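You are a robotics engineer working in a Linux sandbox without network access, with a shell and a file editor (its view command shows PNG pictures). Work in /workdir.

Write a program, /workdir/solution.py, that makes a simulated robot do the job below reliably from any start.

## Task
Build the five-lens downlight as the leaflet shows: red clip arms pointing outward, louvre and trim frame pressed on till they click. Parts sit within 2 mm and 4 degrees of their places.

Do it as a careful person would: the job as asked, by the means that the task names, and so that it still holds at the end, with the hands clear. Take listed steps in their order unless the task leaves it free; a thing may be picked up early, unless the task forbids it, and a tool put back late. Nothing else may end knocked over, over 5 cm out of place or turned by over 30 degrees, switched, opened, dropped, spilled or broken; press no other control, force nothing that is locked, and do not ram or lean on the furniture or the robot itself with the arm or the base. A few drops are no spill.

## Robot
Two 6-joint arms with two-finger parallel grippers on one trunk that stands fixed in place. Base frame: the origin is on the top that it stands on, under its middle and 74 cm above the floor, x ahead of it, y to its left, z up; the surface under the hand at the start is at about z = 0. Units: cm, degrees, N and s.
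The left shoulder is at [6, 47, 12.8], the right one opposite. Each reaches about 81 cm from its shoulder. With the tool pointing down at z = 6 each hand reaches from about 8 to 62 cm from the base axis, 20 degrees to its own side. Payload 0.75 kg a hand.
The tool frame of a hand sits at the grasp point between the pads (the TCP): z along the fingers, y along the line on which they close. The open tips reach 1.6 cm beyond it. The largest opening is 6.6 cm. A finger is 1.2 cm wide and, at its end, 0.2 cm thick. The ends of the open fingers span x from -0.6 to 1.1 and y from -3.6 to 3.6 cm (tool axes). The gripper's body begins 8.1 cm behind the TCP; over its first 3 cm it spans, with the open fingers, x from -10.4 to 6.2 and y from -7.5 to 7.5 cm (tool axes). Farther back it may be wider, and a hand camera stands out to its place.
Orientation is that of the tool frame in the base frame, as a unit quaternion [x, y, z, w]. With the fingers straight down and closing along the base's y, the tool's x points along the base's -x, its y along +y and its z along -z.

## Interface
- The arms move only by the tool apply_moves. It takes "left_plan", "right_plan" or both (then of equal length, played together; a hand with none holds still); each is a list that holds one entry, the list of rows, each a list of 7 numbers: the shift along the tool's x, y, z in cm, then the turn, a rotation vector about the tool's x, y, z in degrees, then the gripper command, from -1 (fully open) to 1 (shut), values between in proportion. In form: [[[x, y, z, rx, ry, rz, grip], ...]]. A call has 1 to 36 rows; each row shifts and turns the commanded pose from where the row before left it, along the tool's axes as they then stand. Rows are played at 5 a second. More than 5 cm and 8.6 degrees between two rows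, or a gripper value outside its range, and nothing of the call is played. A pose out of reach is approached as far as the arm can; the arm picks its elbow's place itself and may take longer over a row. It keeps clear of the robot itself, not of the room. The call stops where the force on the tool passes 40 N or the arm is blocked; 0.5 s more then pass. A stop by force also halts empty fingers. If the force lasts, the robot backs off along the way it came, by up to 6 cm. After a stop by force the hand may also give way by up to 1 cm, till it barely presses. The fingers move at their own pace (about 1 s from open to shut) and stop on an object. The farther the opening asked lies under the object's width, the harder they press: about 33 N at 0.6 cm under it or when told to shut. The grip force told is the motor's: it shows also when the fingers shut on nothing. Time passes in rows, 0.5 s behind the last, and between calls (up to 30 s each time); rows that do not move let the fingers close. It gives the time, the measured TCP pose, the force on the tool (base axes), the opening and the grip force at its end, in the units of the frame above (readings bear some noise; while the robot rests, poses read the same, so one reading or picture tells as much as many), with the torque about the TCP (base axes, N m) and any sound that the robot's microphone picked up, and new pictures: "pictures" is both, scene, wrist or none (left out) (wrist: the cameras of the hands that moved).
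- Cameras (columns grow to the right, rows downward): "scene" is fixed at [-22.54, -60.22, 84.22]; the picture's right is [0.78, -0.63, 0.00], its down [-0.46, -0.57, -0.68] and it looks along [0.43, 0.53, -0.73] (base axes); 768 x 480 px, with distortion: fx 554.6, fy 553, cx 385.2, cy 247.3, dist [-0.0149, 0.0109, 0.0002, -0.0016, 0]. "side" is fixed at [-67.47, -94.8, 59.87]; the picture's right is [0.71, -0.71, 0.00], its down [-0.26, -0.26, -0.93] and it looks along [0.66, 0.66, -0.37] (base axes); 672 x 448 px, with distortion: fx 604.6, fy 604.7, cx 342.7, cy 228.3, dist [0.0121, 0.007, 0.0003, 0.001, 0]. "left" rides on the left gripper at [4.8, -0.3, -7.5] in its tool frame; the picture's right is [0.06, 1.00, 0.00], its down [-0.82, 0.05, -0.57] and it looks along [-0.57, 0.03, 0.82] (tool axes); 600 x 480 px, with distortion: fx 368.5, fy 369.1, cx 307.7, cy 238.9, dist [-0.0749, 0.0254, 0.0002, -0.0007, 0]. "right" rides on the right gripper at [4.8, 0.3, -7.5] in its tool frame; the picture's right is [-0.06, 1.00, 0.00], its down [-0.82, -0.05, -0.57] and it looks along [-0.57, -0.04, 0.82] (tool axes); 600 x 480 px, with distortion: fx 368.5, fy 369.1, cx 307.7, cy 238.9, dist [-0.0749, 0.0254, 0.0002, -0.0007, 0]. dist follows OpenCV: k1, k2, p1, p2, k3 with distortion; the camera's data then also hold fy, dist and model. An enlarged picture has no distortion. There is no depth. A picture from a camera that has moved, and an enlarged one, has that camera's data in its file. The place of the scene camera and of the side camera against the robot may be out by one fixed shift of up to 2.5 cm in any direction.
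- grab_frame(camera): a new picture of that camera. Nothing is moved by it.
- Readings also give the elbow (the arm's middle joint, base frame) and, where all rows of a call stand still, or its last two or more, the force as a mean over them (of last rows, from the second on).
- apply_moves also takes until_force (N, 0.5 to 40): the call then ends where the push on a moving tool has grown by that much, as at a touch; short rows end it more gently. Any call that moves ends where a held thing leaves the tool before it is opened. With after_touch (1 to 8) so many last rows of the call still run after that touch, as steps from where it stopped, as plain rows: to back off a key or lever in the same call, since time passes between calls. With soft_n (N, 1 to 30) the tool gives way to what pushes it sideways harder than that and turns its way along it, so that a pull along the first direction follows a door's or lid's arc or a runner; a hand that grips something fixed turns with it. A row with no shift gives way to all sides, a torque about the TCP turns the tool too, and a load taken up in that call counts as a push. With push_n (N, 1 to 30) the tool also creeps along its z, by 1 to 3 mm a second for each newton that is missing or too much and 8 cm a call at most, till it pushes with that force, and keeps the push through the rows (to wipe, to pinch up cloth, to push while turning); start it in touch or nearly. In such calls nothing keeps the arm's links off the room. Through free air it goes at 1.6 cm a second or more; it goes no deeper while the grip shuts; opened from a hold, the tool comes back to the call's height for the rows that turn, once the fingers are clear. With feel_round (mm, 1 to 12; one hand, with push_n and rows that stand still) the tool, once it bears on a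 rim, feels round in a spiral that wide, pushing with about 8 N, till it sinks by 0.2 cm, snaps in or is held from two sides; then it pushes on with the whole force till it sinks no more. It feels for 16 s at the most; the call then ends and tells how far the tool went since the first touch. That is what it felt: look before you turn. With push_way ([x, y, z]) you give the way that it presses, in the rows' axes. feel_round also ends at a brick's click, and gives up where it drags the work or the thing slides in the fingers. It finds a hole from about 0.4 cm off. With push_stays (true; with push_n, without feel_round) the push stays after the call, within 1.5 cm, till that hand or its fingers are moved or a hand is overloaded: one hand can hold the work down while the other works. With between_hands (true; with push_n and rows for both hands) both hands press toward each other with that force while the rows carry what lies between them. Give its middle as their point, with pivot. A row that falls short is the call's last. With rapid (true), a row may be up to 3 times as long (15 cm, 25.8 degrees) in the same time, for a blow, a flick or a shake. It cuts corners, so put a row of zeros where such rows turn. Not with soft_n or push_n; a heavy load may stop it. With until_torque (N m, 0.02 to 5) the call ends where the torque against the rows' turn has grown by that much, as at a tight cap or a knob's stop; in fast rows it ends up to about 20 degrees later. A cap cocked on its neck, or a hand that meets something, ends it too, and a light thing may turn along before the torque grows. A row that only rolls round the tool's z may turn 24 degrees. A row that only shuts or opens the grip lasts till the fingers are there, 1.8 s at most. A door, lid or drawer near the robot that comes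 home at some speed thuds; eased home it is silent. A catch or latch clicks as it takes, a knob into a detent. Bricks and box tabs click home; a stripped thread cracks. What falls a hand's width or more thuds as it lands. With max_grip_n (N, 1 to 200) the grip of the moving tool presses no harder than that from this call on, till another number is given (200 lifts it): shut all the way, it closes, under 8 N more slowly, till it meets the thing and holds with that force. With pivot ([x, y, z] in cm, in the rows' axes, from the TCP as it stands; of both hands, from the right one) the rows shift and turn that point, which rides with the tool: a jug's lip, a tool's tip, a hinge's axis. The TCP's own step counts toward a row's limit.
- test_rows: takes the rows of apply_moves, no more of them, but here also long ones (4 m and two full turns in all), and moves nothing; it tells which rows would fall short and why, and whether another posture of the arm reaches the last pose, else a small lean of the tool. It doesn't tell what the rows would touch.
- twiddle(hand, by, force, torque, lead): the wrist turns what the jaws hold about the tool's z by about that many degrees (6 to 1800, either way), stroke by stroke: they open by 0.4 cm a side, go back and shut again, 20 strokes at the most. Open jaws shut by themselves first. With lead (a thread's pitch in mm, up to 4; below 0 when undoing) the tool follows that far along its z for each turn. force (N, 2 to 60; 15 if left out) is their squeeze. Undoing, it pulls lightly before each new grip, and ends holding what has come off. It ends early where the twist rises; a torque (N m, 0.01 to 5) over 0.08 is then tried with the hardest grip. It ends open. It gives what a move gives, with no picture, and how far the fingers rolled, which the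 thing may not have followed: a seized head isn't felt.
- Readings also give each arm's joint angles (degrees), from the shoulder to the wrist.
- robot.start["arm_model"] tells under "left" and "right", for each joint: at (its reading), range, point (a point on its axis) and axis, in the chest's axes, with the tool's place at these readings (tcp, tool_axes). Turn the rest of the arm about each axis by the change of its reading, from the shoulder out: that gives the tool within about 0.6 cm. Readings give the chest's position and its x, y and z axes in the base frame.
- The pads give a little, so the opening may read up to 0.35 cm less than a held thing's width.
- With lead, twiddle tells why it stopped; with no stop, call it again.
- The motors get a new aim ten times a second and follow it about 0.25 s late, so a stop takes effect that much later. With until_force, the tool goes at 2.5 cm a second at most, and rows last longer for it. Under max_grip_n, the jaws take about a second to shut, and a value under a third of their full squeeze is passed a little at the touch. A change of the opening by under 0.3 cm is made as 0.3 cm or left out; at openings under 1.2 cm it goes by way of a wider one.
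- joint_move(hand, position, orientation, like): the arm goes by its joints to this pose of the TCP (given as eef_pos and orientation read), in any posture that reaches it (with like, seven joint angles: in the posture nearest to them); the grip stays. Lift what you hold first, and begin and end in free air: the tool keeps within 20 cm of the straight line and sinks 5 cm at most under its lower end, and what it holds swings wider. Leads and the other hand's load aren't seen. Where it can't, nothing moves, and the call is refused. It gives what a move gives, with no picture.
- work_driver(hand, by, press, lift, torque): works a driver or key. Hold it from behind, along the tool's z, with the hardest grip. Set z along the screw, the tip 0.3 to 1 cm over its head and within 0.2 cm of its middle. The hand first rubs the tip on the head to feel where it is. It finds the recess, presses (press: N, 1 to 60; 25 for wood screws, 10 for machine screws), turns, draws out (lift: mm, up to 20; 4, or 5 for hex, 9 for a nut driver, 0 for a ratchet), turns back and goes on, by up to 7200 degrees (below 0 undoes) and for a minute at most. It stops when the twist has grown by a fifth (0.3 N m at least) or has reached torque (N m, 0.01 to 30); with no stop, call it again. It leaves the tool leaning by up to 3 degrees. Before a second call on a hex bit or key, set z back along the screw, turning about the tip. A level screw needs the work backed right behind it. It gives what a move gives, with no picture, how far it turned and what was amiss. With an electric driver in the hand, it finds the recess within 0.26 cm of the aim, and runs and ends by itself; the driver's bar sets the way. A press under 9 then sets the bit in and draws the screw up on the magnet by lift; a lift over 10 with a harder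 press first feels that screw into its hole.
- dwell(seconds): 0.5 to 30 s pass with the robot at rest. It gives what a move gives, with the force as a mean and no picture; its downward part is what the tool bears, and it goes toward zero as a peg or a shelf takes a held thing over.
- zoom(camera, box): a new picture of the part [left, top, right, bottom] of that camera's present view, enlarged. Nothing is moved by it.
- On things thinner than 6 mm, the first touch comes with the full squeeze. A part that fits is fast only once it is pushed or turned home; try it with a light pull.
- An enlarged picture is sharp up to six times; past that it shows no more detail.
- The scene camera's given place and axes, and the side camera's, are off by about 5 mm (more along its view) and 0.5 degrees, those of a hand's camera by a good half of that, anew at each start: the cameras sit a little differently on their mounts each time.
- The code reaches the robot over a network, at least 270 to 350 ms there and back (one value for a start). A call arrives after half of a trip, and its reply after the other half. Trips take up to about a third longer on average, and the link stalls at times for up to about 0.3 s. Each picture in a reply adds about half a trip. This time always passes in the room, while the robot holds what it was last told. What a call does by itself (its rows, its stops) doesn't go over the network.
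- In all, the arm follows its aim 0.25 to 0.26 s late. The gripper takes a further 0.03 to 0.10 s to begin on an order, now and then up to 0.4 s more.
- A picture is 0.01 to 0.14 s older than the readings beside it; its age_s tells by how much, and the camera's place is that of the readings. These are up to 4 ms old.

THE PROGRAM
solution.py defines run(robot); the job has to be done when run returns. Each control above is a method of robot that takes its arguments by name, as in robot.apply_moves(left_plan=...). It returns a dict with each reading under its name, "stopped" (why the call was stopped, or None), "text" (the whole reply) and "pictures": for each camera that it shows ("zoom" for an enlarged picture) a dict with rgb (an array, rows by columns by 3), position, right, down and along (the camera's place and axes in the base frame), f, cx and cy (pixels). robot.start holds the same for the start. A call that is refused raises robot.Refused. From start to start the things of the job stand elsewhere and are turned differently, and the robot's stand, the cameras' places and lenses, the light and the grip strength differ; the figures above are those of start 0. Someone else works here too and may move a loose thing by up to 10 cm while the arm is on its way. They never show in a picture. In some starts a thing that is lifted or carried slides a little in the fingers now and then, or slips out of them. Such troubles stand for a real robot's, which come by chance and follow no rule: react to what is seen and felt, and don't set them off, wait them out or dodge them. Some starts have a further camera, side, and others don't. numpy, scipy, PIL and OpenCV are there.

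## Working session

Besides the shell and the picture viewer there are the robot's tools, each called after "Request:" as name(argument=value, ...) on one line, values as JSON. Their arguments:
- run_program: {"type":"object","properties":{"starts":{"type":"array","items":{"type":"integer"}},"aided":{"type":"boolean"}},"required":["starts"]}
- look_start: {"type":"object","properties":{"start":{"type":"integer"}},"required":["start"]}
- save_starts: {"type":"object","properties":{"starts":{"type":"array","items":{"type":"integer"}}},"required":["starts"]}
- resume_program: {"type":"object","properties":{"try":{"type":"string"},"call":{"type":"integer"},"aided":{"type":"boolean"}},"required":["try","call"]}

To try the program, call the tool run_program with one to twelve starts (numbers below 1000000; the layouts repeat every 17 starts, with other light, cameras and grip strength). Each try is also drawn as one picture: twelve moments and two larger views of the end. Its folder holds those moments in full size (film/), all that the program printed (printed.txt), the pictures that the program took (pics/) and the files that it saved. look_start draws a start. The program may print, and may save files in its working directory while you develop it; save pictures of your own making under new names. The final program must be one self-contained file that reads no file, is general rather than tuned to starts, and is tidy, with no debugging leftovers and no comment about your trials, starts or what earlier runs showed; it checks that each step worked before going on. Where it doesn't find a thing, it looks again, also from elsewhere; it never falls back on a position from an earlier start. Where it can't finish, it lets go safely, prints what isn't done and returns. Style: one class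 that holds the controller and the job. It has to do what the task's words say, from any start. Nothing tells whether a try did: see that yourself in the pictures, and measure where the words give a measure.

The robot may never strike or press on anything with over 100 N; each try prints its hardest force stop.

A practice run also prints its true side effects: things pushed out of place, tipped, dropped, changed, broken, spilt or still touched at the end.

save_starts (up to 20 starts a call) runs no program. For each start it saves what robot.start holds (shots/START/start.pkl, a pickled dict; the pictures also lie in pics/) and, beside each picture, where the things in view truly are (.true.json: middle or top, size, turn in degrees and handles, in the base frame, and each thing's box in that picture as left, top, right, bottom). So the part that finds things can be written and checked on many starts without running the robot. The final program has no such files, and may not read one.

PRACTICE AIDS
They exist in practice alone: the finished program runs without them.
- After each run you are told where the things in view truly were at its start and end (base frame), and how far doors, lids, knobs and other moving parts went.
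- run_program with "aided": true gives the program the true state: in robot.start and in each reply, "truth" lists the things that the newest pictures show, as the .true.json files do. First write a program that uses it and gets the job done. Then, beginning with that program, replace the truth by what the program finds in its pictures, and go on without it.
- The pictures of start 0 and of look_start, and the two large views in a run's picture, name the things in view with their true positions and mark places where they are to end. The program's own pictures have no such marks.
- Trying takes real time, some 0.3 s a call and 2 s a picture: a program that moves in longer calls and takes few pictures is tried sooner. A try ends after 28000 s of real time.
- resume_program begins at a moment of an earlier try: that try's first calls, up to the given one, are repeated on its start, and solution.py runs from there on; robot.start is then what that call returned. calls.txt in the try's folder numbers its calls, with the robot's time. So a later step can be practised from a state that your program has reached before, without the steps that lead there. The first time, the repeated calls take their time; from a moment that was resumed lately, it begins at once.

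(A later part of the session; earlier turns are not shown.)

```bash
cd /workdir && cat dev/src/f_sight.py; cat dev/lib.py; cat dev/t_plan.py
```

```text
    # ---- seeing

    def grab(self, hand):
        """A picture from a hand's camera, with the readings that go with it."""
        self.play(hand, [], pictures="wrist")
        return self.state["pictures"][hand]

    def calibrate(self, hand):
        """Find from the look of the fingertips where the camera sits on the hand."""
        picture = self.grab(hand)
        mount, gap = inv(self.pose(hand)) @ camera_pose(picture), self.gap(hand)
        view = masked(make_view(picture, mount), [finger_corners(gap, side, 3.2, 7.2) for side in SIDES])
        guesses = variants(view, np.eye(4), depths=np.linspace(-0.09, 0.09, 7))
        fingers = finger_shape(gap, 0.05)
        found = locate(view, fingers, guesses, 27, keep=5, spread=(1.0, 0.7))
        found = fit(view, fingers, found.pose, spread=(1.0, 0.7))
        self.mount[hand] = inv(found.pose) @ mount if found.support > 0.5 else mount
        self.log("calibrate", round(found.support, 2), seen_from(np.eye(4), found.pose))
        return found.support > 0.8

    def view(self, hand, picture, load=False):
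        """A hand's picture without what the robot hides.  With load, the fingertips and
        what they hold stay in."""
        pose, gap, part = self.pose(hand), self.gap(hand), self.held[hand]
        view = make_view(picture, pose @ self.mount[hand])
        view = masked(view, [carry(pose, finger_corners(gap + wider, side, low, 7.2)) for side in SIDES
                             for wider, low in ((0, 3 * load), (1, 3), (3, 4))], 3)
        if part and not load:
            view = masked(view, [carry(pose @ part.in_hand, shape_of(part.kind).corners)], 7)
        return view

    def look(self, hand):
        return self.view(hand, self.grab(hand))

    def holder(self):
        return next((hand for hand in HANDS if self.held[hand]), None)

    def known(self, kind):
        """The things of a kind that are known and not yet fitted."""
        return [thing for thing in self.things if thing.kind == kind and thing.seat is None]

    def assembly(self):
        return [thing for thing in self.things if thing.kind == "body" or thing.seat is not None]

    def shape(self, thing):
        return self.product if thing.kind == "body" else shape_of(thing.kind)

    def neighbours(self, thing):
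        """Shapes and poses of the things that may show beside or in front of a thing."""
        return [(self.shape(other), other.pose) for other in self.things
                if other is not thing and other.seat is None and other.kind != "leaflet"
                and other not in self.held.values() and norm((other.pose - thing.pose)[:2, 3])
                < self.shape(other).high[0] + self.shape(thing).high[0] + 2]

    def note(self, kind, pose, thing=None):
        """Record where a thing is.  What is fitted to the body goes with it."""
        if thing is None and kind not in SMALL:
            thing = self.body if kind == "body" else next(iter(self.known(kind)), None)
        thing = thing or Thing(kind, pose)
        if thing not in self.things:
            self.things.append(thing)
        thing.pose = pose
        if kind == "body":
            for part in self.things:
                if part.seat is not None:
                    part.pose = pose @ part.seat
        return thing

    def level(self, hand, fits):
        """Learn a hand's joint offsets from fits of things that lie flat on the table."""
        doubt = self.doubt[hand] + np.diag([0.05, 0.1, 0.1, 0.25, 0.25, 0.2]) ** 2
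        rates, change = jacobian(hand, self.joints(hand)), np.zeros(6)
        for found in fits:
            lever = (found.pose - self.pose(hand))[:3, 3]
            effect = np.vstack([rates[2] + np.radians(np.cross(rates[3:].T, lever)[:, 2]), rates[3:5]])
            flat = standing(*found.pose[:2, 3], heading_of(found.pose))
            miss = between(found.pose, flat)[2:5] - effect @ change
            noise = 4 * found.covariance[2:5, 2:5] + np.diag([0.15, 0.8, 0.8]) ** 2
            weight = inv(effect @ doubt @ effect.T + noise)
            if miss @ weight @ miss < 16:
                gain = doubt @ effect.T @ weight
                change, doubt = change + gain @ miss, doubt - gain @ effect @ doubt
        self.doubt[hand] = doubt
        self.offsets[hand], self.aim[hand] = self.offsets[hand] + change, self.aim[hand] + change

    def find_leaflet(self, view, guesses):
        found = locate(view, shape_of("leaflet"), guesses, 27, keep=5, spread=(3, 2))
        if found.support > 0.5 and found.share > 0.2:
            self.note("leaflet", grounded(view, found.pose, 0.0))

    def table_view(self, hand, picture):
        """A hand's picture without the robot and the leaflet."""
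        solids = [box(-1, 1, -1, 1, -1, 1) * 0.8 * ball[3] + ball[:3] for ball in MAST_BALLS[:10]]
        solids += [carry(leaflet.pose, shape_of("leaflet").corners) for leaflet in self.known("leaflet")]
        return masked(self.view(hand, picture), solids)

    def sight(self, view, kind, kit=None, height=0.0):
        """The best fit of a long thing, where it is known to be or anywhere else, or None."""
        shape = self.product if kind == "body" else shape_of(kind)
        under = [] if kit is None else [(shape_of("kit"), kit)]
        facing = {"kit": [np.ones(3), -np.ones(3)], "body": [self.body.pose[:3, X]]}.get(kind)
        fits = find_long(view, shape, kit, under, height, facing)
        for thing in self.known(kind):
            fits = [found for found in fits if found.support * found.share > thing.evidence - 0.15
                    or norm((found.pose - thing.pose)[:2, 3]) < 14]
            found = locate(view, shape, variants(view, thing.pose, (-2, 0, 2)), 21, under, keep=2, spread=(1.0, 2.0))
            if found.support > 0.65 and found.share > (0.15 if kind == "kit" else 0.45):
                fits.append(found)
        return max(fits, key=lambda found: found.support + 0.2 * found.share, default=None)

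    def take_stock(self, hand):
        """Look through a hand's camera and bring the list of things up to date.  Returns
        those that were seen."""
        picture = self.grab(hand)
        view, before = self.table_view(hand, picture), self.pose(hand)
        taken = [thing.kind for thing in self.things if thing.seat is not None or thing in self.held.values()]
        fits = {kind: self.sight(view, kind) for kind in ("kit", "body", "carrier", "louvre", "trim") if kind not in taken}
        fits = {kind: found for kind, found in fits.items() if found}
        self.level(hand, fits.values())
        seen = []
        for kind, found in fits.items():
            pose = self.pose(hand) @ inv(before) @ found.pose
            if kind == "body" and self.body.seen_by:
                if norm(between(self.body.pose, pose) / [1, 1, 2, 9, 9, 4]) < 2.5:
                    pose = self.body.pose
                else:
                    self.body.seen_by = None
            seen.append(self.note(kind, pose))
            seen[-1].evidence = found.support * found.share

        view = self.view(hand, picture)
        for leaflet in self.known("leaflet"):
            if shows(view, carry(leaflet.pose, np.linspace([0, -21, 0], [0, 21, 0], 20))).mean() > 0.4:
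                self.find_leaflet(view, variants(view, leaflet.pose, (-4, 0, 4), slides=(-3, 0, 3)))
        view = self.table_view(hand, picture)
        kit = next((thing.pose for thing in self.known("kit")), None)
        under = [] if kit is None else [(shape_of("kit"), kit)]
        if "board" not in taken:
            found = self.sight(view, "board", kit, 1.5)
            seen += [self.note("board", found.pose)] if found else []
        view = masked(view, [carry(part.pose, shape_of(part.kind).corners) for part in self.assembly()
                             if not self.carried(part)], 2)
        for kind in SMALL:
            seen += self.note_small(view, kind, kit, under) if self.free_seats(kind) else []
        for thing in list(self.things):
            if thing.kind in SEATS and thing.seat is None and thing not in seen + list(self.held.values()):
                if shows(view, carry(thing.pose, part_balls(thing.kind)[:, None, :3]
                                     + box(-1, 1, -1, 1, 0, 0)).reshape(-1, 3)).mean() > 0.9:
                    self.things.remove(thing)
        return seen

    def note_small(self, view, kind, kit, under):
        """Record the loose lenses or clips that a view shows, and return them."""
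        large = [thing for thing in self.things if thing.kind not in (kind, "kit", "leaflet", "lens")
                 or thing.seat is not None]
        seen = []
        for score, mark in spot(view, MARKS[kind][0], [0], 24, kit):
            x, y = mark[:2, 3]
            covered = any((planes @ inv(thing.pose) @ [x, y, thing.pose[2, 3] + 0.1, 1]).max() < 0.3
                          for thing in large if not self.carried(thing)
                          for planes in bounds_of(thing.kind))
            if score < 0.35 or covered:
                continue
            on_kit = kit is not None and np.all(np.abs(inv(kit) @ [x, y, 0, 1])[:2] < shape_of("kit").high[:2])
            found = find_small(view, kind, (x, y, 0.6 * on_kit), under)
            if found.support < {"lens": 0.66, "clip": 0.5}[kind] or found.share < 0.7:
                continue
            distance = {thing: norm(mark_of(kind, thing.pose) - mark_of(kind, found.pose))
                        for thing in self.known(kind) if thing not in self.held.values()}
            if all(distance[thing] > 1.5 for thing in seen):
                near = [thing for thing in distance if distance[thing] < 3.5 and thing not in seen]
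                seen.append(self.note(kind, found.pose, min(near, key=distance.get, default=None)))
        return seen

    def track(self, view, thing, reach=15, steady=False):
        """Fit a thing close to where it is expected.  With steady, its height is well known."""
        guesses = variants(view, thing.pose, (-2, 0, 2), (0,) if steady else (-0.03, 0, 0.03))
        swing = 0.7 if thing.kind == "lens" else 2.0 if steady else 3.0  # a lens's outline hides its tilt
        found = locate(view, self.shape(thing), guesses, reach, self.neighbours(thing), keep=2,
                       spread=(1.0, swing), firm=np.array([0, 0, 0.2]) if steady else None)
        self.log("  track", thing.kind, round(found.support, 2), seen_from(thing.pose, found.pose))
        if (found.support < (0.38 if thing is self.body else 0.45)
                or steady and abs((found.pose - thing.pose)[2, 3]) > 0.9):
            raise Setback(f"the {thing.kind} is not where it was")
        return found.pose

    def dropped(self, hand):
        return self.held[hand] and self.gap(hand) < WIDTH[self.held[hand].kind] - 0.6

    def check_hold(self, hand, picture, strict=True, margin=0.18):
        """See how the hand holds its part.  Returns whether the part has slid in the fingers, which
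        is believed if it makes the picture match better by margin."""
        part, pose = self.held[hand], self.pose(hand)
        if self.dropped(hand):
            raise Setback(f"the {part.kind} is not in the fingers")
        view, shape, before = self.view(hand, picture, load=True), self.shape(part), pose @ part.in_hand
        others = [(finger_shape(max(self.gap(hand), WIDTH[part.kind]) + 0.08, 9), pose)] + [
            (self.shape(thing), thing.pose) for thing in self.things
            if thing is not part and thing.seat is None and norm((thing.pose - pose)[:2, 3]) < 40]
        found = kept = fit(view, shape, before, others, reaches=(3, 2), spread=(0.01, 0.1))
        if kept.support < 0.88 - margin:
            found = find_held(view, part, shape, pose, others)
            self.log("    refit", round(found.support, 2), seen_from(before, found.pose))
            if found.support < kept.support + min(margin, 0.5 * kept.support):
                found = kept
        self.log("  hold", round(kept.support, 2), round(found.support, 2), seen_from(before, found.pose))
        if found.support < (0.22 if part.kind == "lens" else 0.45):
            part.misses += 1
            if strict:
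                raise Setback(f"the {part.kind} is not seen in the fingers")
            return False
        part.in_hand = inv(pose) @ found.pose
        return norm(between(before, found.pose) / [1, 1, 1, 10, 10, 10]) > 0.15

    # ---- searching

    def vantages(self, hand, target, distance, steep=10, across=False):
        """Hand poses from which the camera sees the pose target, the most convenient first.
        The line of sight should be steep degrees off the vertical.  With across, the target's
        length should lie across the picture, above the fingertips."""
        angles = np.array(list(product(range(0, 360, 15), (-5, 10, 20, 30, 40, 50, 60))), float)
        slant = target @ turn(Z, angles[:, 0]) @ turn(Y, angles[:, 1])
        poses = slant @ shift(z=distance) @ turn(Y, -12 if across else -20) @ shift(-4.4, 0, -9.15)
        joints = posture(hand, poses)
        room = self.arm_room(hand, joints, self.load_balls(hand), floor=4.0)
        sight = carry(slant, np.array([[0, 0, z] for z in np.linspace(4, distance, 12)]))
        hidden = (norm(sight[:, :, None] - MAST_BALLS[:, :3], axis=-1) < MAST_BALLS[:, 3]).any((1, 2))
        cost = (np.abs(np.nan_to_num(joints) - self.joints(hand)).max(1) / 6 + 40 * hidden
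                + np.abs(angles[:, 1] - steep) * (1 + (steep > 30)) - 2 * np.minimum(room, 4)
                + across * 60 * np.cos(np.radians(angles[:, 0])) ** 2)
        return [poses[i] for i in np.argsort(cost) if room[i] > 1]

    def face(self, hand, target, distance, steep=10, across=False, anew=False):
        """Bring a hand's camera to where it sees target.  Returns whether that worked."""
        self.make_way_for(hand)
        if not self.held[hand]:
            self.opening[hand] = FULL_GAP
        poses = [pose for pose in self.vantages(hand, target, distance, steep, across)
                 if not anew or norm(between(self.pose(hand), pose)[3:]) > 22]
        return any(self.travel(hand, pose) for pose in poses[:3])

    def hints(self, kinds):
        """Places where the scene camera shows something like these parts."""
        for hand in HANDS:
            self.park(hand)
        picture = self.robot.grab_frame(camera="scene")["pictures"]["scene"]
        view, places = make_view(picture, camera_pose(picture)), []
        kit = next((thing.pose for thing in self.known("kit")), None)
        for kind in kinds:
            shape, headings = (MARKS[kind][0], [0]) if kind in SMALL else (shape_of(kind), np.arange(0, 180, 6))
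            spots = [pose[:2, 3] for score, pose in spot(view, shape, headings, 20, kit) if score > 0.3]
            places += [place for place in spots if self.clearance(np.array([[*place, 1, 0]]), floor=-9) > 4][:3]
        return places

    def missing(self, wanted):
        return [kind for kind in dict.fromkeys(wanted) if len(self.known(kind)) < wanted.count(kind)]

    def search(self, wanted, near=()):
        """Look until the wanted kinds of part are known: near the given places, where the
        scene camera hints, and then all over the table."""
        def places():
            yield from near
            yield from self.hints(self.missing(wanted))
            for side, x, y in product(SIDES, (45, 25, 5), (42, 24, 6)):
                yield np.array([x, side * y]) + self.random.uniform(-3, 3, 2)

        for x, y in places() if self.missing(wanted) else ():
            hand = min(HANDS, key=lambda hand: abs(SHOULDER[hand][Y] - y) + 30 * bool(self.held[hand]))
            if self.face(hand, shift(x, y), 34):
                self.take_stock(hand)
            if not self.missing(wanted):
                break
        return not self.missing(wanted)

    def survey(self):
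        """Find the leaflet, calibrate both hands and look the table over."""
        picture = self.state["pictures"]["scene"]
        self.find_leaflet(make_view(picture, camera_pose(picture)), [
            standing(*place) for place in product(range(25, 60, 10), range(-20, 21, 10), range(-14, 15, 7))])
        for hand in HANDS:
            for pose in (PARKED[hand], shift(-4) @ PARKED[hand] @ turn(Z, 30), PARKED[hand] @ turn(Z, -30)):
                self.travel(hand, pose)
                if self.calibrate(hand):
                    break
        self.look_round()

    def look_round(self):
        for hand, side in zip(HANDS[::-1], SIDES[::-1]):
            for x, y in ((34, 30), (14, 26), (8, 8), (30, 6)):
                if self.face(hand, shift(x, side * y), 42):
                    self.take_stock(hand)
import os;os.environ['OPENBLAS_NUM_THREADS']='1'
import glob,pickle,json,sys,time
exec(compile(''.join(open(_f).read() for _f in sorted(glob.glob('/workdir/dev/src/*.py'))),'/workdir/solution.py','exec'))
sys.path.insert(0,'/workdir/dev')
from mont import mont
np.set_printoptions(precision=2,suppress=True,linewidth=170)
NAMES={'narrow downlight body':'body','wide led board':'board','lens carrier':'carrier','cone lens':'lens','spring clip':'clip','glare louvre':'louvre','trim frame':'trim','leaflet':'leaflet','kitting board':'kit'}
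def truth(s,cams=('scene','side','left','right')):
    seen={}
    for c in cams:
        try: L=json.load(open(f'/workdir/shots/{s}/pics/000_{c}.true.json'))
        except FileNotFoundError: continue
        for t in (L if isinstance(L,list) else L['things']):
            if t['name'] in NAMES: seen[(t['name'],tuple(t['centre']))]=dict(t,kind=NAMES[t['name']])
    return list(seen.values())
def start(s): return pickle.load(open(f'/workdir/shots/{s}/start.pkl','rb'))
def draw(view,items,k=1,crop=None,gamma=.7):
    im=cv2.resize((255*(view.rgb.clip(0,255)/255)**gamma*np.where(view.free>0,1,.6)[...,None]).astype(np.uint8),None,fx=k,fy=k,interpolation=cv2.INTER_CUBIC);al=[]
    for n,(sh,pose,*o) in enumerate(items):
        e=outline(view,sh,pose,o[0] if o else ())
        if len(e.points)==0: continue
        px=project(view,carry(pose,e.points));al.append(px)
        for u in px: cv2.circle(im,tuple(int(round(16*v)) for v in(u+.5)*k-.5),10,[(255,0,255),(0,0,255),(255,128,0)][n%3],-1,cv2.LINE_AA,4)
    if crop and al:
        al=np.vstack(al);a=np.maximum((al.min(0)-crop)*k,0).astype(int);b=((al.max(0)+crop)*k).astype(int);im=im[a[1]:b[1],a[0]:b[0]]
    return im
def pinch(D,c):
    P=shift(*D[c+'_eef_pos']);P[:3,:3]=Rotation.from_quat(D[c+'_orientation']).as_matrix();return P@TOOL_TO_PINCH
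def survey(s):
    D,L=pickle.load(open(f'/workdir/runs/015_start{s}/survey.pkl','rb'));T=[dict(t,kind=NAMES[t['name']]) for t in D['truth'] if t['name'] in NAMES]
    V=[]
    for tag,c,p,st in L:
        v=make_view(p,camera_pose(p));v.picture=p
        if c in HANDS: v=masked(v,[carry(pinch(st,c),finger_corners(6.6,g,0,7.2)) for g in SIDES],20)
        v.cam=c;v.tag=tag;v.state=st;V.append(v)
    return T,V
def diag(view,sh,pose,others=(),k=4,crop=10,gamma=.6,size=600):
    e=outline(view,sh,pose,others);px=project(view,carry(pose,e.points));off,st=edge_offsets(view,e,px,2);f=st*np.exp(-off**2)
    a=np.maximum(px.min(0)-crop,0).astype(int);b=(px.max(0)+crop).astype(int);sub=view.rgb[a[1]:b[1],a[0]:b[0]];k=min(size/max(sub.shape[:2]),10)
    im=cv2.resize((255*(sub.clip(0,255)/255)**gamma).astype(np.uint8),None,fx=k,fy=k,interpolation=cv2.INTER_CUBIC)
    for u,g in zip(px,f): cv2.circle(im,tuple(int(round(16*v)) for v in(u-a+.5)*k-.5),18,(255,0,255) if g>.5 else (255,255,0) if g>.1 else (0,80,255),-1,cv2.LINE_AA,4)
    return im
from PIL import Image
def trace(run):
    R=glob.glob(f'/workdir/runs/{run}*')[0];shots,calls=pickle.load(open(R+'/trace.pkl','rb'))
    F=sorted([f for f in glob.glob(R+'/pics/*.png') if f.endswith(('left.png','right.png'))],key=lambda f:int(f.split('/')[-1].split('_')[0]))[-len(shots):]
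    for s,f in zip(shots,F): s['file']=f
    return R,shots,calls
def shot(R,sh,load=False):
    """rebuild a Downlight and its view at a picture"""
    f=sh['file'];p=dict(sh['picture'],rgb=np.array(Image.open(f).convert('RGB')))
    d=Downlight.__new__(Downlight);h=sh['hand'];d.things=[];d.held={k:None for k in HANDS};d.mount={h:sh['mount']};d.pose=lambda _:sh['pose'];d.gap=lambda _:sh['gap'];so=list(shape_of('body').solids)
    for t in sh['things']:
        t=dict(t);hd=t.pop('held');th=Thing(**t);d.things.append(th)
        if hd: d.held[h]=th
        if th.kind=='body': d.body=th
        if th.seat is not None: so+=[(carry(th.seat,c),k) for c,k in shape_of(th.kind).solids]
    d.product=make_shape(so,.15) if len(so)>len(shape_of('body').solids) else shape_of('body')
    return d,d.view(h,p,load),p
def show(run,ns,out='v/a.png',cols=3,scale=1,k=1):
    R,S,_=trace(run);ims=[]
    for sh in S:
        if sh['n'] in ns:
            d,v,p=shot(R,sh,True);h=d.held[sh['hand']]
            it=[(d.shape(t),sh['pose']@t.in_hand if t is h else t.pose) for t in d.things if t.seat is None and t.kind!='leaflet']
            im=draw(v,it,k);cv2.putText(im,str(sh['n']),(5,20),0,.7,(255,255,0),2);ims.append(im)
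    mont(ims,out,cols,scale)
def truths(sh): return [dict(t,kind=NAMES[t['name']]) for t in (sh['truth'] or []) if t['name'] in NAMES]
exec(open('/workdir/dev/lib.py').read())
def world(s):
    d=Downlight(SimpleNamespace(start=start(s)));T=truth(s)
    for t in T:
        k=t['kind'];x,y,z=t['centre'];h=t['yaw']
        if k=='leaflet': p=standing(x-9.65,y,h+90)
        elif k=='clip':
            p=standing(x,y,h,0 if t['tilt']>20 else .6)@resting(k,turn(Y,t['tilt']));c=carry(p,np.array([[1.5,0,-.5]]))[0];p[:2,3]-=c[:2]-[x,y]
        elif k=='lens': p=standing(x,y,h,.6*(z>1.2))@resting(k,turn(Y,t['tilt']))
        else: p=standing(x,y,h,1.5*(k=='board'))
        d.note(k,p)
    if not d.known('leaflet'): d.note('leaflet',standing({2:35,3:50,4:46,5:46,8:50,11:49}[s],0,0))
    return d
if __name__=='__main__':
  for s in eval(sys.argv[1]):
    d=world(s);t0=time.time()
    try: site,bl=d.choose_site()
    except Exception as e: print(s,'ERR',repr(e));continue
    b=d.known('body')[0];o='%d body %s %.0f -> '%(s,b.pose[:2,3],heading_of(b.pose))+('stay' if site is None else '%s %.0f'%(site[:2,3],heading_of(site)))+' %.0fs '%(time.time()-t0)
    o+=str([b.kind for b in bl])
    if site is not None: o+='pick %.0f '%min(d.pick_costs(h,b).min() for h in HANDS);b.pose=site
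    for b_ in bl: d.things.remove(b_)
    for k in SEATS:
        o+=' '+k[:4]
        for t in d.known(k):
            c={h:(d.pick_costs(h,t)+np.minimum(np.min([d.direct_costs(h,k,b.pose@q) for q in SEATS[k]],0),40)).min() for h in HANDS};h=min(c,key=c.get)
            o+=' %s%.0f'%(h[0],c[h])
        for t in d.known(k): d.things.remove(t)
    print(o)
```

```bash
cd /workdir && cat dev/src/b_shapes.py; ls runs/033_start77; cat runs/033_start77/printed.txt | head -40; head -60 runs/033_start77/log.txt
```

```text
# ----------------------------------------------------------------------- shapes

WHITE, BLACK, BEIGE, YELLOW, RED, STEEL, SHADE, GREY, GREEN, DARK, GLASS = range(11)
PALETTE = np.array([[235, 232, 225], [84, 82, 82], [225, 205, 155], [240, 180, 40], [225, 65, 45],
                    [92, 88, 80], [95, 95, 85], [140, 138, 140], [74, 110, 87], [30, 30, 30],
                    [170, 172, 172]], float)
PITCH = 2.7
STATIONS = PITCH * np.arange(-2, 3)
SIDES = (1, -1)


def box(x0, x1, y0, y1, z0, z1):
    return np.array(list(product((x0, x1), (y0, y1), (z0, z1))), float)


def cone(bottom_radius, top_radius, z0, z1, x=0.0, facets=20):
    angle = np.arange(facets) * 2 * np.pi / facets
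    circle = np.c_[np.cos(angle), np.sin(angle), 0 * angle] * 2 / (1 + np.cos(np.pi / facets))
    return np.vstack([circle * bottom_radius + [x, 0, z0], circle * top_radius + [x, 0, z1]])


def walls(outer, inner, z0, z1):
    """Four boxes that frame an opening; outer and inner are half length and half width."""
    (x, y), (a, b) = outer, inner
    return ([box(-x, x, s * b, s * y, z0, z1) for s in SIDES]
            + [box(s * a, s * x, -b, b, z0, z1) for s in SIDES])


def painted(colour, solids):
    return [(corners, colour) for corners in solids]


def body_solids():
    solids = [box(-7.2, 7.2, -1.7, 1.7, 0, 1.77)]
    for end in SIDES:
        solids.append(box(end * 7.02, end * 7.2, -1.7, 1.7, 1.77, 2.8))
        solids += [box(end * 1.3, end * 7.02, s * 1.52, s * 1.7, 1.77, 2.8) for s in SIDES]
        solids += [wall + [end * 7.65, 0, 0] for wall in walls((0.45, 1.03), (0.16, 0.74), 0, 2.06)]
    return painted(WHITE, solids)


def board_solids():
    diodes = [cone(0.28, 0.28, 0.16, 0.29, x, 10) for x in STATIONS]
    return painted(WHITE, [box(-6.8, 6.8, -1.3, 1.3, 0, 0.16)]) + painted(YELLOW, diodes)


def carrier_solids():
    holes = [cone(0.975, 0.975, 1.29, 1.303, x) for x in STATIONS]
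    return painted(BEIGE, [box(-6.85, 6.85, -1.35, 1.35, 0, 1.3)]) + painted(SHADE, holes)


def lens_solids():
    return painted(GLASS, [cone(1.19, 1.18, 0.98, 1.6), cone(0.47, 0.95, 0, 0.98)])


def clip_solids():
    arm = shift(z=0.38) @ turn(Y, -5)
    sleeve = np.vstack([box(1.91, 3.51, -0.85, 0.85, -0.09, 0.09),
                        box(1.99, 3.43, -0.77, 0.77, -0.18, 0.18)])
    wires = [carry(arm, box(0.2, 1.91, s * 0.57, s * 0.72, -0.075, 0.075)) for s in SIDES]
    coil = carry(turn(X, 90), cone(0.48, 0.48, -0.8, 0.8, facets=14))
    blade = box(-0.38, -0.18, -0.7, 0.7, -1.82, -0.38)
    return painted(RED, [carry(arm, sleeve)]) + painted(STEEL, [coil, blade] + wires)


def louvre_solids():
    def ribs(opening, z):
        """The sides and cross pieces between the five funnels, cut at a height."""
        ends = np.r_[-7.2, (STATIONS[:, None] + [-opening, opening]).ravel(), 7.2].reshape(-1, 2)
        return ([box(-7.2, 7.2, s * opening, s * 1.7, z, z) for s in SIDES]
                + [box(*span, -opening, opening, z, z) for span in ends])

    funnels = [np.vstack(cuts) for cuts in zip(ribs(0.895, 1.2), ribs(1.245, 2.6))]
    return painted(BLACK, walls((7.2, 1.7), (6.9, 1.4), 0, 1.2) + funnels)


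def trim_solids():
    return painted(WHITE, walls((8.15, 2.7), (6.65, 1.25), 0.92, 1.2)
                   + walls((7.45, 1.95), (7.25, 1.75), 0, 0.92))


def kit_solids():
    solids = [box(-11, 11, -8.5, 8.5, 0, 0.6), box(-10.3, 10.3, 4.0, 7.65, 0.6, 1.7)]
    solids += [box(s * 1.9, s * 2.8, -6.6, -4.5, 0.6, 1.9) for s in SIDES]
    solids += [box(s * 4.1, s * 4.9, -1.9, 1.9, 0.6, 1.5) for s in SIDES]
    holes = [cone(1.0, 1.0, 1.69, 1.703, x, 14) + [0, 5.83, 0] for x in 4.22 * np.arange(-2, 3)]
    return painted(GREY, solids) + painted(SHADE, holes)


def leaflet_solids():
    return painted(WHITE, [carry(turn(Y, 27.2), box(0, 0.1, -21, 21, 0, 29.7))])


SOLIDS = {"body": body_solids, "board": board_solids, "carrier": carrier_solids,
          "lens": lens_solids, "clip": clip_solids, "louvre": louvre_solids,
          "trim": trim_solids, "kit": kit_solids, "leaflet": leaflet_solids}


def make_shape(solids, spacing=0.2, stations=False):
    """Faces of convex solids for ray casting, and points along their edges."""
    planes, colours, owners, marks = [], [], [], []
    for number, (corners, colour) in enumerate(solids):
        hull = ConvexHull(corners)
        _, first, face = np.unique(hull.equations.round(5) + 0.0, axis=0,
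                                   return_index=True, return_inverse=True)
        planes.append(hull.equations[first])
        colours += [colour] * len(first)
        owners += [number] * len(first)
        for i, k in product(range(len(hull.simplices)), range(3)):
            j = hull.neighbors[i, k]
            if j > i and face[i] != face[j]:
                a, b = corners[np.delete(hull.simplices[i], k)]
                count = max(1, round(norm(b - a) / spacing))
                sides = np.r_[(b - a) / norm(b - a), hull.equations[i, :3], hull.equations[j, :3]]
                marks += [np.r_[a + (b - a) * (n + 0.5) / count, sides] for n in range(count)]
    marks, owners = np.array(marks), np.array(owners)
    corners = np.vstack([corners for corners, _ in solids])
    return SimpleNamespace(
        solids=solids, planes=np.vstack(planes), colours=np.array(colours), owners=owners, corners=corners,
        points=marks[:, :3], tangents=marks[:, 3:6], normals=(marks[:, 6:9], marks[:, 9:]),
        low=corners.min(0), high=corners.max(0), stations=stations)


@lru_cache
def shape_of(kind):
    spacing = {"lens": 0.1, "clip": 0.07, "kit": 0.5, "leaflet": 1.0}.get(kind, 0.2)
    return make_shape(SOLIDS[kind](), spacing, kind in ("board", "carrier", "louvre"))


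def assembled(parts):
    """The shape of the body with parts in their seats."""
    added = [(carry(part.seat, corners), colour) for part in parts for corners, colour in shape_of(part.kind).solids]
    return make_shape(shape_of("body").solids + added, 0.15, bool(parts))


def finger_shape(gap, spacing):
    return make_shape(painted(DARK, [finger_corners(gap, side, 0, 4) for side in SIDES]), spacing)


def cast(shape, pose, origin, rays):
    """Where rays first meet a shape, in ray lengths, and the faces that they meet."""
    planes = shape.planes @ inv(pose)
    above = planes @ np.r_[origin, 1] + 1e-9
    order = np.lexsort((above < 0, shape.owners))  # solid by solid, the front faces first
    nearness = np.float32(planes[order, :3] / -above[order, None]) @ np.float32(rays.T)
    ends = np.cumsum(np.bincount(2 * shape.owners + (above < 0)))
    best, faces = np.full(len(rays), 1e-9, np.float32), np.zeros(len(rays), int)
    for front, back, end in zip([0, *ends[1::2]], ends[::2], ends[1::2]):
        if back > front:
            entry = nearness[front:back].min(0)
            hit = np.flatnonzero(entry > np.maximum(nearness[back:end].max(0), best))
            best[hit], faces[hit] = entry[hit], front + nearness[front:back, hit].argmin(0)
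    return np.where(best > 1e-8, 1 / best, np.inf), order[faces]


# The seats of the parts in the body's frame, in the leaflet's order.
SEATS = {"board": [shift(z=1.8)], "carrier": [shift(z=1.98)],
         "lens": [shift(x, 0, 2.32) for x in STATIONS],
         "clip": [turn(Z, angle) @ shift(7.95, 0, 2.6) for angle in (0, 180)],
         "louvre": [shift(z=2.8)], "trim": [shift(z=4.48)]}
ENTRY = {"board": 1.08, "carrier": 0.92, "lens": 1.03, "clip": 1.32, "louvre": 0.95, "trim": 0.92}
CARRIER_TOP = 3.28
SMALL = ("lens", "clip")
PRESSED = {"louvre": 2.75, "trim": 3.0}  # the opening at which the fingertips bear on the rim
WIDTH = {"body": 3.4, "board": 2.6, "carrier": 2.7, "lens": 2.4, "clip": 1.6, "louvre": 3.4, "trim": 5.4}
# The point of a part that the pads close on (x, z), and how far the fingertips reach past it.
PINCH = {"body": (0, 1.15, 0.6), "board": (0, 0.08, 0.5), "carrier": (0, 0.78, 0.5),
         "lens": (0, 1.31, 0.52), "clip": (0.12, 0, 0.45), "louvre": (0, 1.6, 0.7), "trim": (0, 1.06, 0.8)}
# How the hand may lean along a part for the fingers to stay clear as it is fitted.
LEAN = {"body": (-60, 60), "board": (-15, 15), "carrier": (-15, 15), "lens": (-30, 30),
        "clip": (-5, 25), "louvre": (-10, 10), "trim": (-10, 10)}


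def resting(kind, attitude):
    """A part's pose when it lies on level ground in that attitude."""
    return shift(z=-carry(attitude, shape_of(kind).corners)[:, 2].min()) @ attitude


def on_stands(kind, pose):
    """Whether this is the LED board, lying on the two stands of the kitting board."""
    return kind == "board" and 1.0 < pose[2, 3] < 2.2 and tilt_of(pose) < 5


@lru_cache
def bounds_of(kind):
    """Convex hulls, as planes, that together enclose a thing."""
    shape = shape_of(kind)
    groups = [box(*np.c_[shape.low, shape.high].ravel())]
    if kind == "kit":
        groups = [corners for corners, colour in shape.solids if colour == GREY]
    elif kind == "leaflet":
        groups = [np.vstack([shape.corners, box(19, 19.3, -21, 21, 0, 0.1)])]
    return [np.unique(ConvexHull(corners).equations.round(5), axis=0) for corners in groups]


@lru_cache
def part_balls(kind):
    """A row of balls that covers a part."""
    shape = shape_of(kind)
    _, y, z = (shape.low + shape.high) / 2
    radius = norm((shape.high - shape.low)[1:]) / 2
    ends = shape.low[0] + radius / 2, shape.high[0] - radius / 2
    return np.array([[x, y, z, radius] for x in np.linspace(*ends, 7)])


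def symmetries(kind, seated=False):
    """Turns that leave a part as it is; in its seat, those that leave room for the fingers."""
    if kind == "lens":
        return turn(Z, np.array([0, 20, -20, 180, 200, 160]) if seated else np.arange(0, 360, 15))
    return turn(Z, np.array([0] if kind == "clip" else [0, 180]))


@lru_cache
def grasps(kind):
    """Hand poses in a part's frame, and how awkward each is."""
    x, z, depth = PINCH[kind]
    slides = (0,) if kind in SMALL else (0, 2.5, -2.5, 4.5, -4.5, 5.8, -5.8)
    leans = range(-75, 61, 5) if kind == "clip" else range(-60, 61, 10)
    flips = (0, 180) if kind == "clip" else (0,)
    square = product(slides, leans, flips, (0,), (depth, 0.1) if kind == "board" else (depth,))
    rolled = product(slides[:1] + slides[-2:], range(-60, 61, 20), flips, (-32, -24, -16, 16, 24, 32), (depth,))
    poses, costs = [], []
    for slide, lean, flip, roll, past in dict.fromkeys([*square, *rolled]):
        poses.append(shift(x + slide, 0, z) @ turn(Y, lean) @ turn(X, roll) @ turn(Z, flip) @ shift(z=-past))
        costs.append(abs(slide) / 2 + abs(lean) / (4 if kind in PRESSED else 10) + flip / 90
                     + abs(roll) + 20 * (depth - past))
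    return np.array(poses), np.array(costs)


def squared(kind, in_hand):
    """A part's pose in the hand once the pads have turned it square and centred it."""
    pivot = shift(z=PINCH[kind][2])
    pose = pivot.copy()
    pose[:3, :3] = Rotation.align_vectors([0, np.sign(in_hand[Y, Y]), 0], in_hand[:3, Y])[0].as_matrix()
    pose = pose @ inv(pivot) @ in_hand
    pose[Y, 3] = 0.0
    return pose


def suits(kind, grasp, spare=0.0):
    """Whether a part can be fitted with that grasp; spare widens the limits."""
    x, z, depth = PINCH[kind]
    pinched = (grasp @ shift(z=depth))[..., :3, 3] - [x, 0, z]
    lean = np.degrees(np.arctan2(grasp[..., 0, 2], grasp[..., 2, 2]))
    low, high = LEAN[kind]
    return ((np.abs(pinched[..., 0]) < 0.01 + (0.3 if kind in SMALL else 0.6) * spare)
            & (pinched[..., 2] > -0.01 - 0.45 * spare) & (pinched[..., 2] < depth - 0.05)
            & (norm(grasp[..., ::2, Y], axis=-1) < 0.01 + 0.12 * spare)
            & (lean > low - 0.1 - 7 * spare) & (lean < high + 0.1 + 7 * spare))
calls.txt
film
film.png
log.txt
pics
printed.txt
solution.py
trace.pkl
Setback: there is no room to build.
Setback: there is no room to build.
Setback: there is no room to build.
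Setback: there is no room to build.
Setback: the body is not where it was.
Setback: there is no way to set the body down.
Setback: there is no room to build.
Not done: board, carrier, lens, lens, lens, lens, lens, clip, clip, louvre, trim
4 7s calibrate 0.92 [ 0.15 -0.02  0.05 -0.3   0.14 -0.02]
8 14s calibrate 0.92 [ 0.28 -0.27  0.05  0.1  -0.18 -0.02]
40 126s SETBACK there is no room to build
40 126s SETBACK there is no room to build
40 126s SETBACK there is no room to build
40 126s SETBACK there is no room to build
68 246s site (array([37.,  0.]), np.float64(75.0)) ['louvre']
74 276s grasp [0.  0.  0.9 0.  0.  0. ]
79 288s   track louvre 0.73 [-0.02  0.    0.   -0.19  0.01 -0.07]
83 293s   track louvre 0.74 [-0.    0.03 -0.    0.09  0.12 -0.06]
88 301s     refit 0.88 [-0.03  0.03 -0.39  0.69 -0.03 -0.09]
88 301s   hold 0.07 0.88 [-0.03  0.03 -0.39  0.69 -0.03 -0.09]
91 308s     refit 0.78 [ 0.01 -0.02 -0.46 -0.61  0.1   0.05]
91 308s   hold 0.06 0.78 [ 0.01 -0.02 -0.46 -0.61  0.1   0.05]
100 327s site (array([37.,  0.]), np.float64(75.0)) []
103 340s   track body 0.02 [ 0.14 -0.88 -1.39 -0.18 -0.49 -2.09]
103 340s SETBACK the body is not where it was
113 369s site (array([37.,  0.]), np.float64(75.0)) []
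117 393s grasp [-4.5   0.    0.55  0.    0.    0.  ]
122 404s   track body 0.8 [-0.05 -0.04 -0.06 -0.06 -0.25 -0.11]
124 407s   track body 0.73 [-0.    0.03  0.01  0.17  0.02 -0.15]
132 419s     refit 0.72 [ 0.01 -0.03  0.   -0.56  0.11 -0.31]
132 419s   hold 0.63 0.72 [ 0.01 -0.03  0.   -0.56  0.11 -0.31]
134 419s REPLY stopped in row 8 (right hand): the held thing left the tool; the commanded pose is now the measured one ['stopped in row 8 (right hand): the held thing left the tool; the commanded pose is now the measured one']
134 422s SETBACK there is no way to set the body down
145 446s SETBACK there is no room to build
147 471s cpu 276
```

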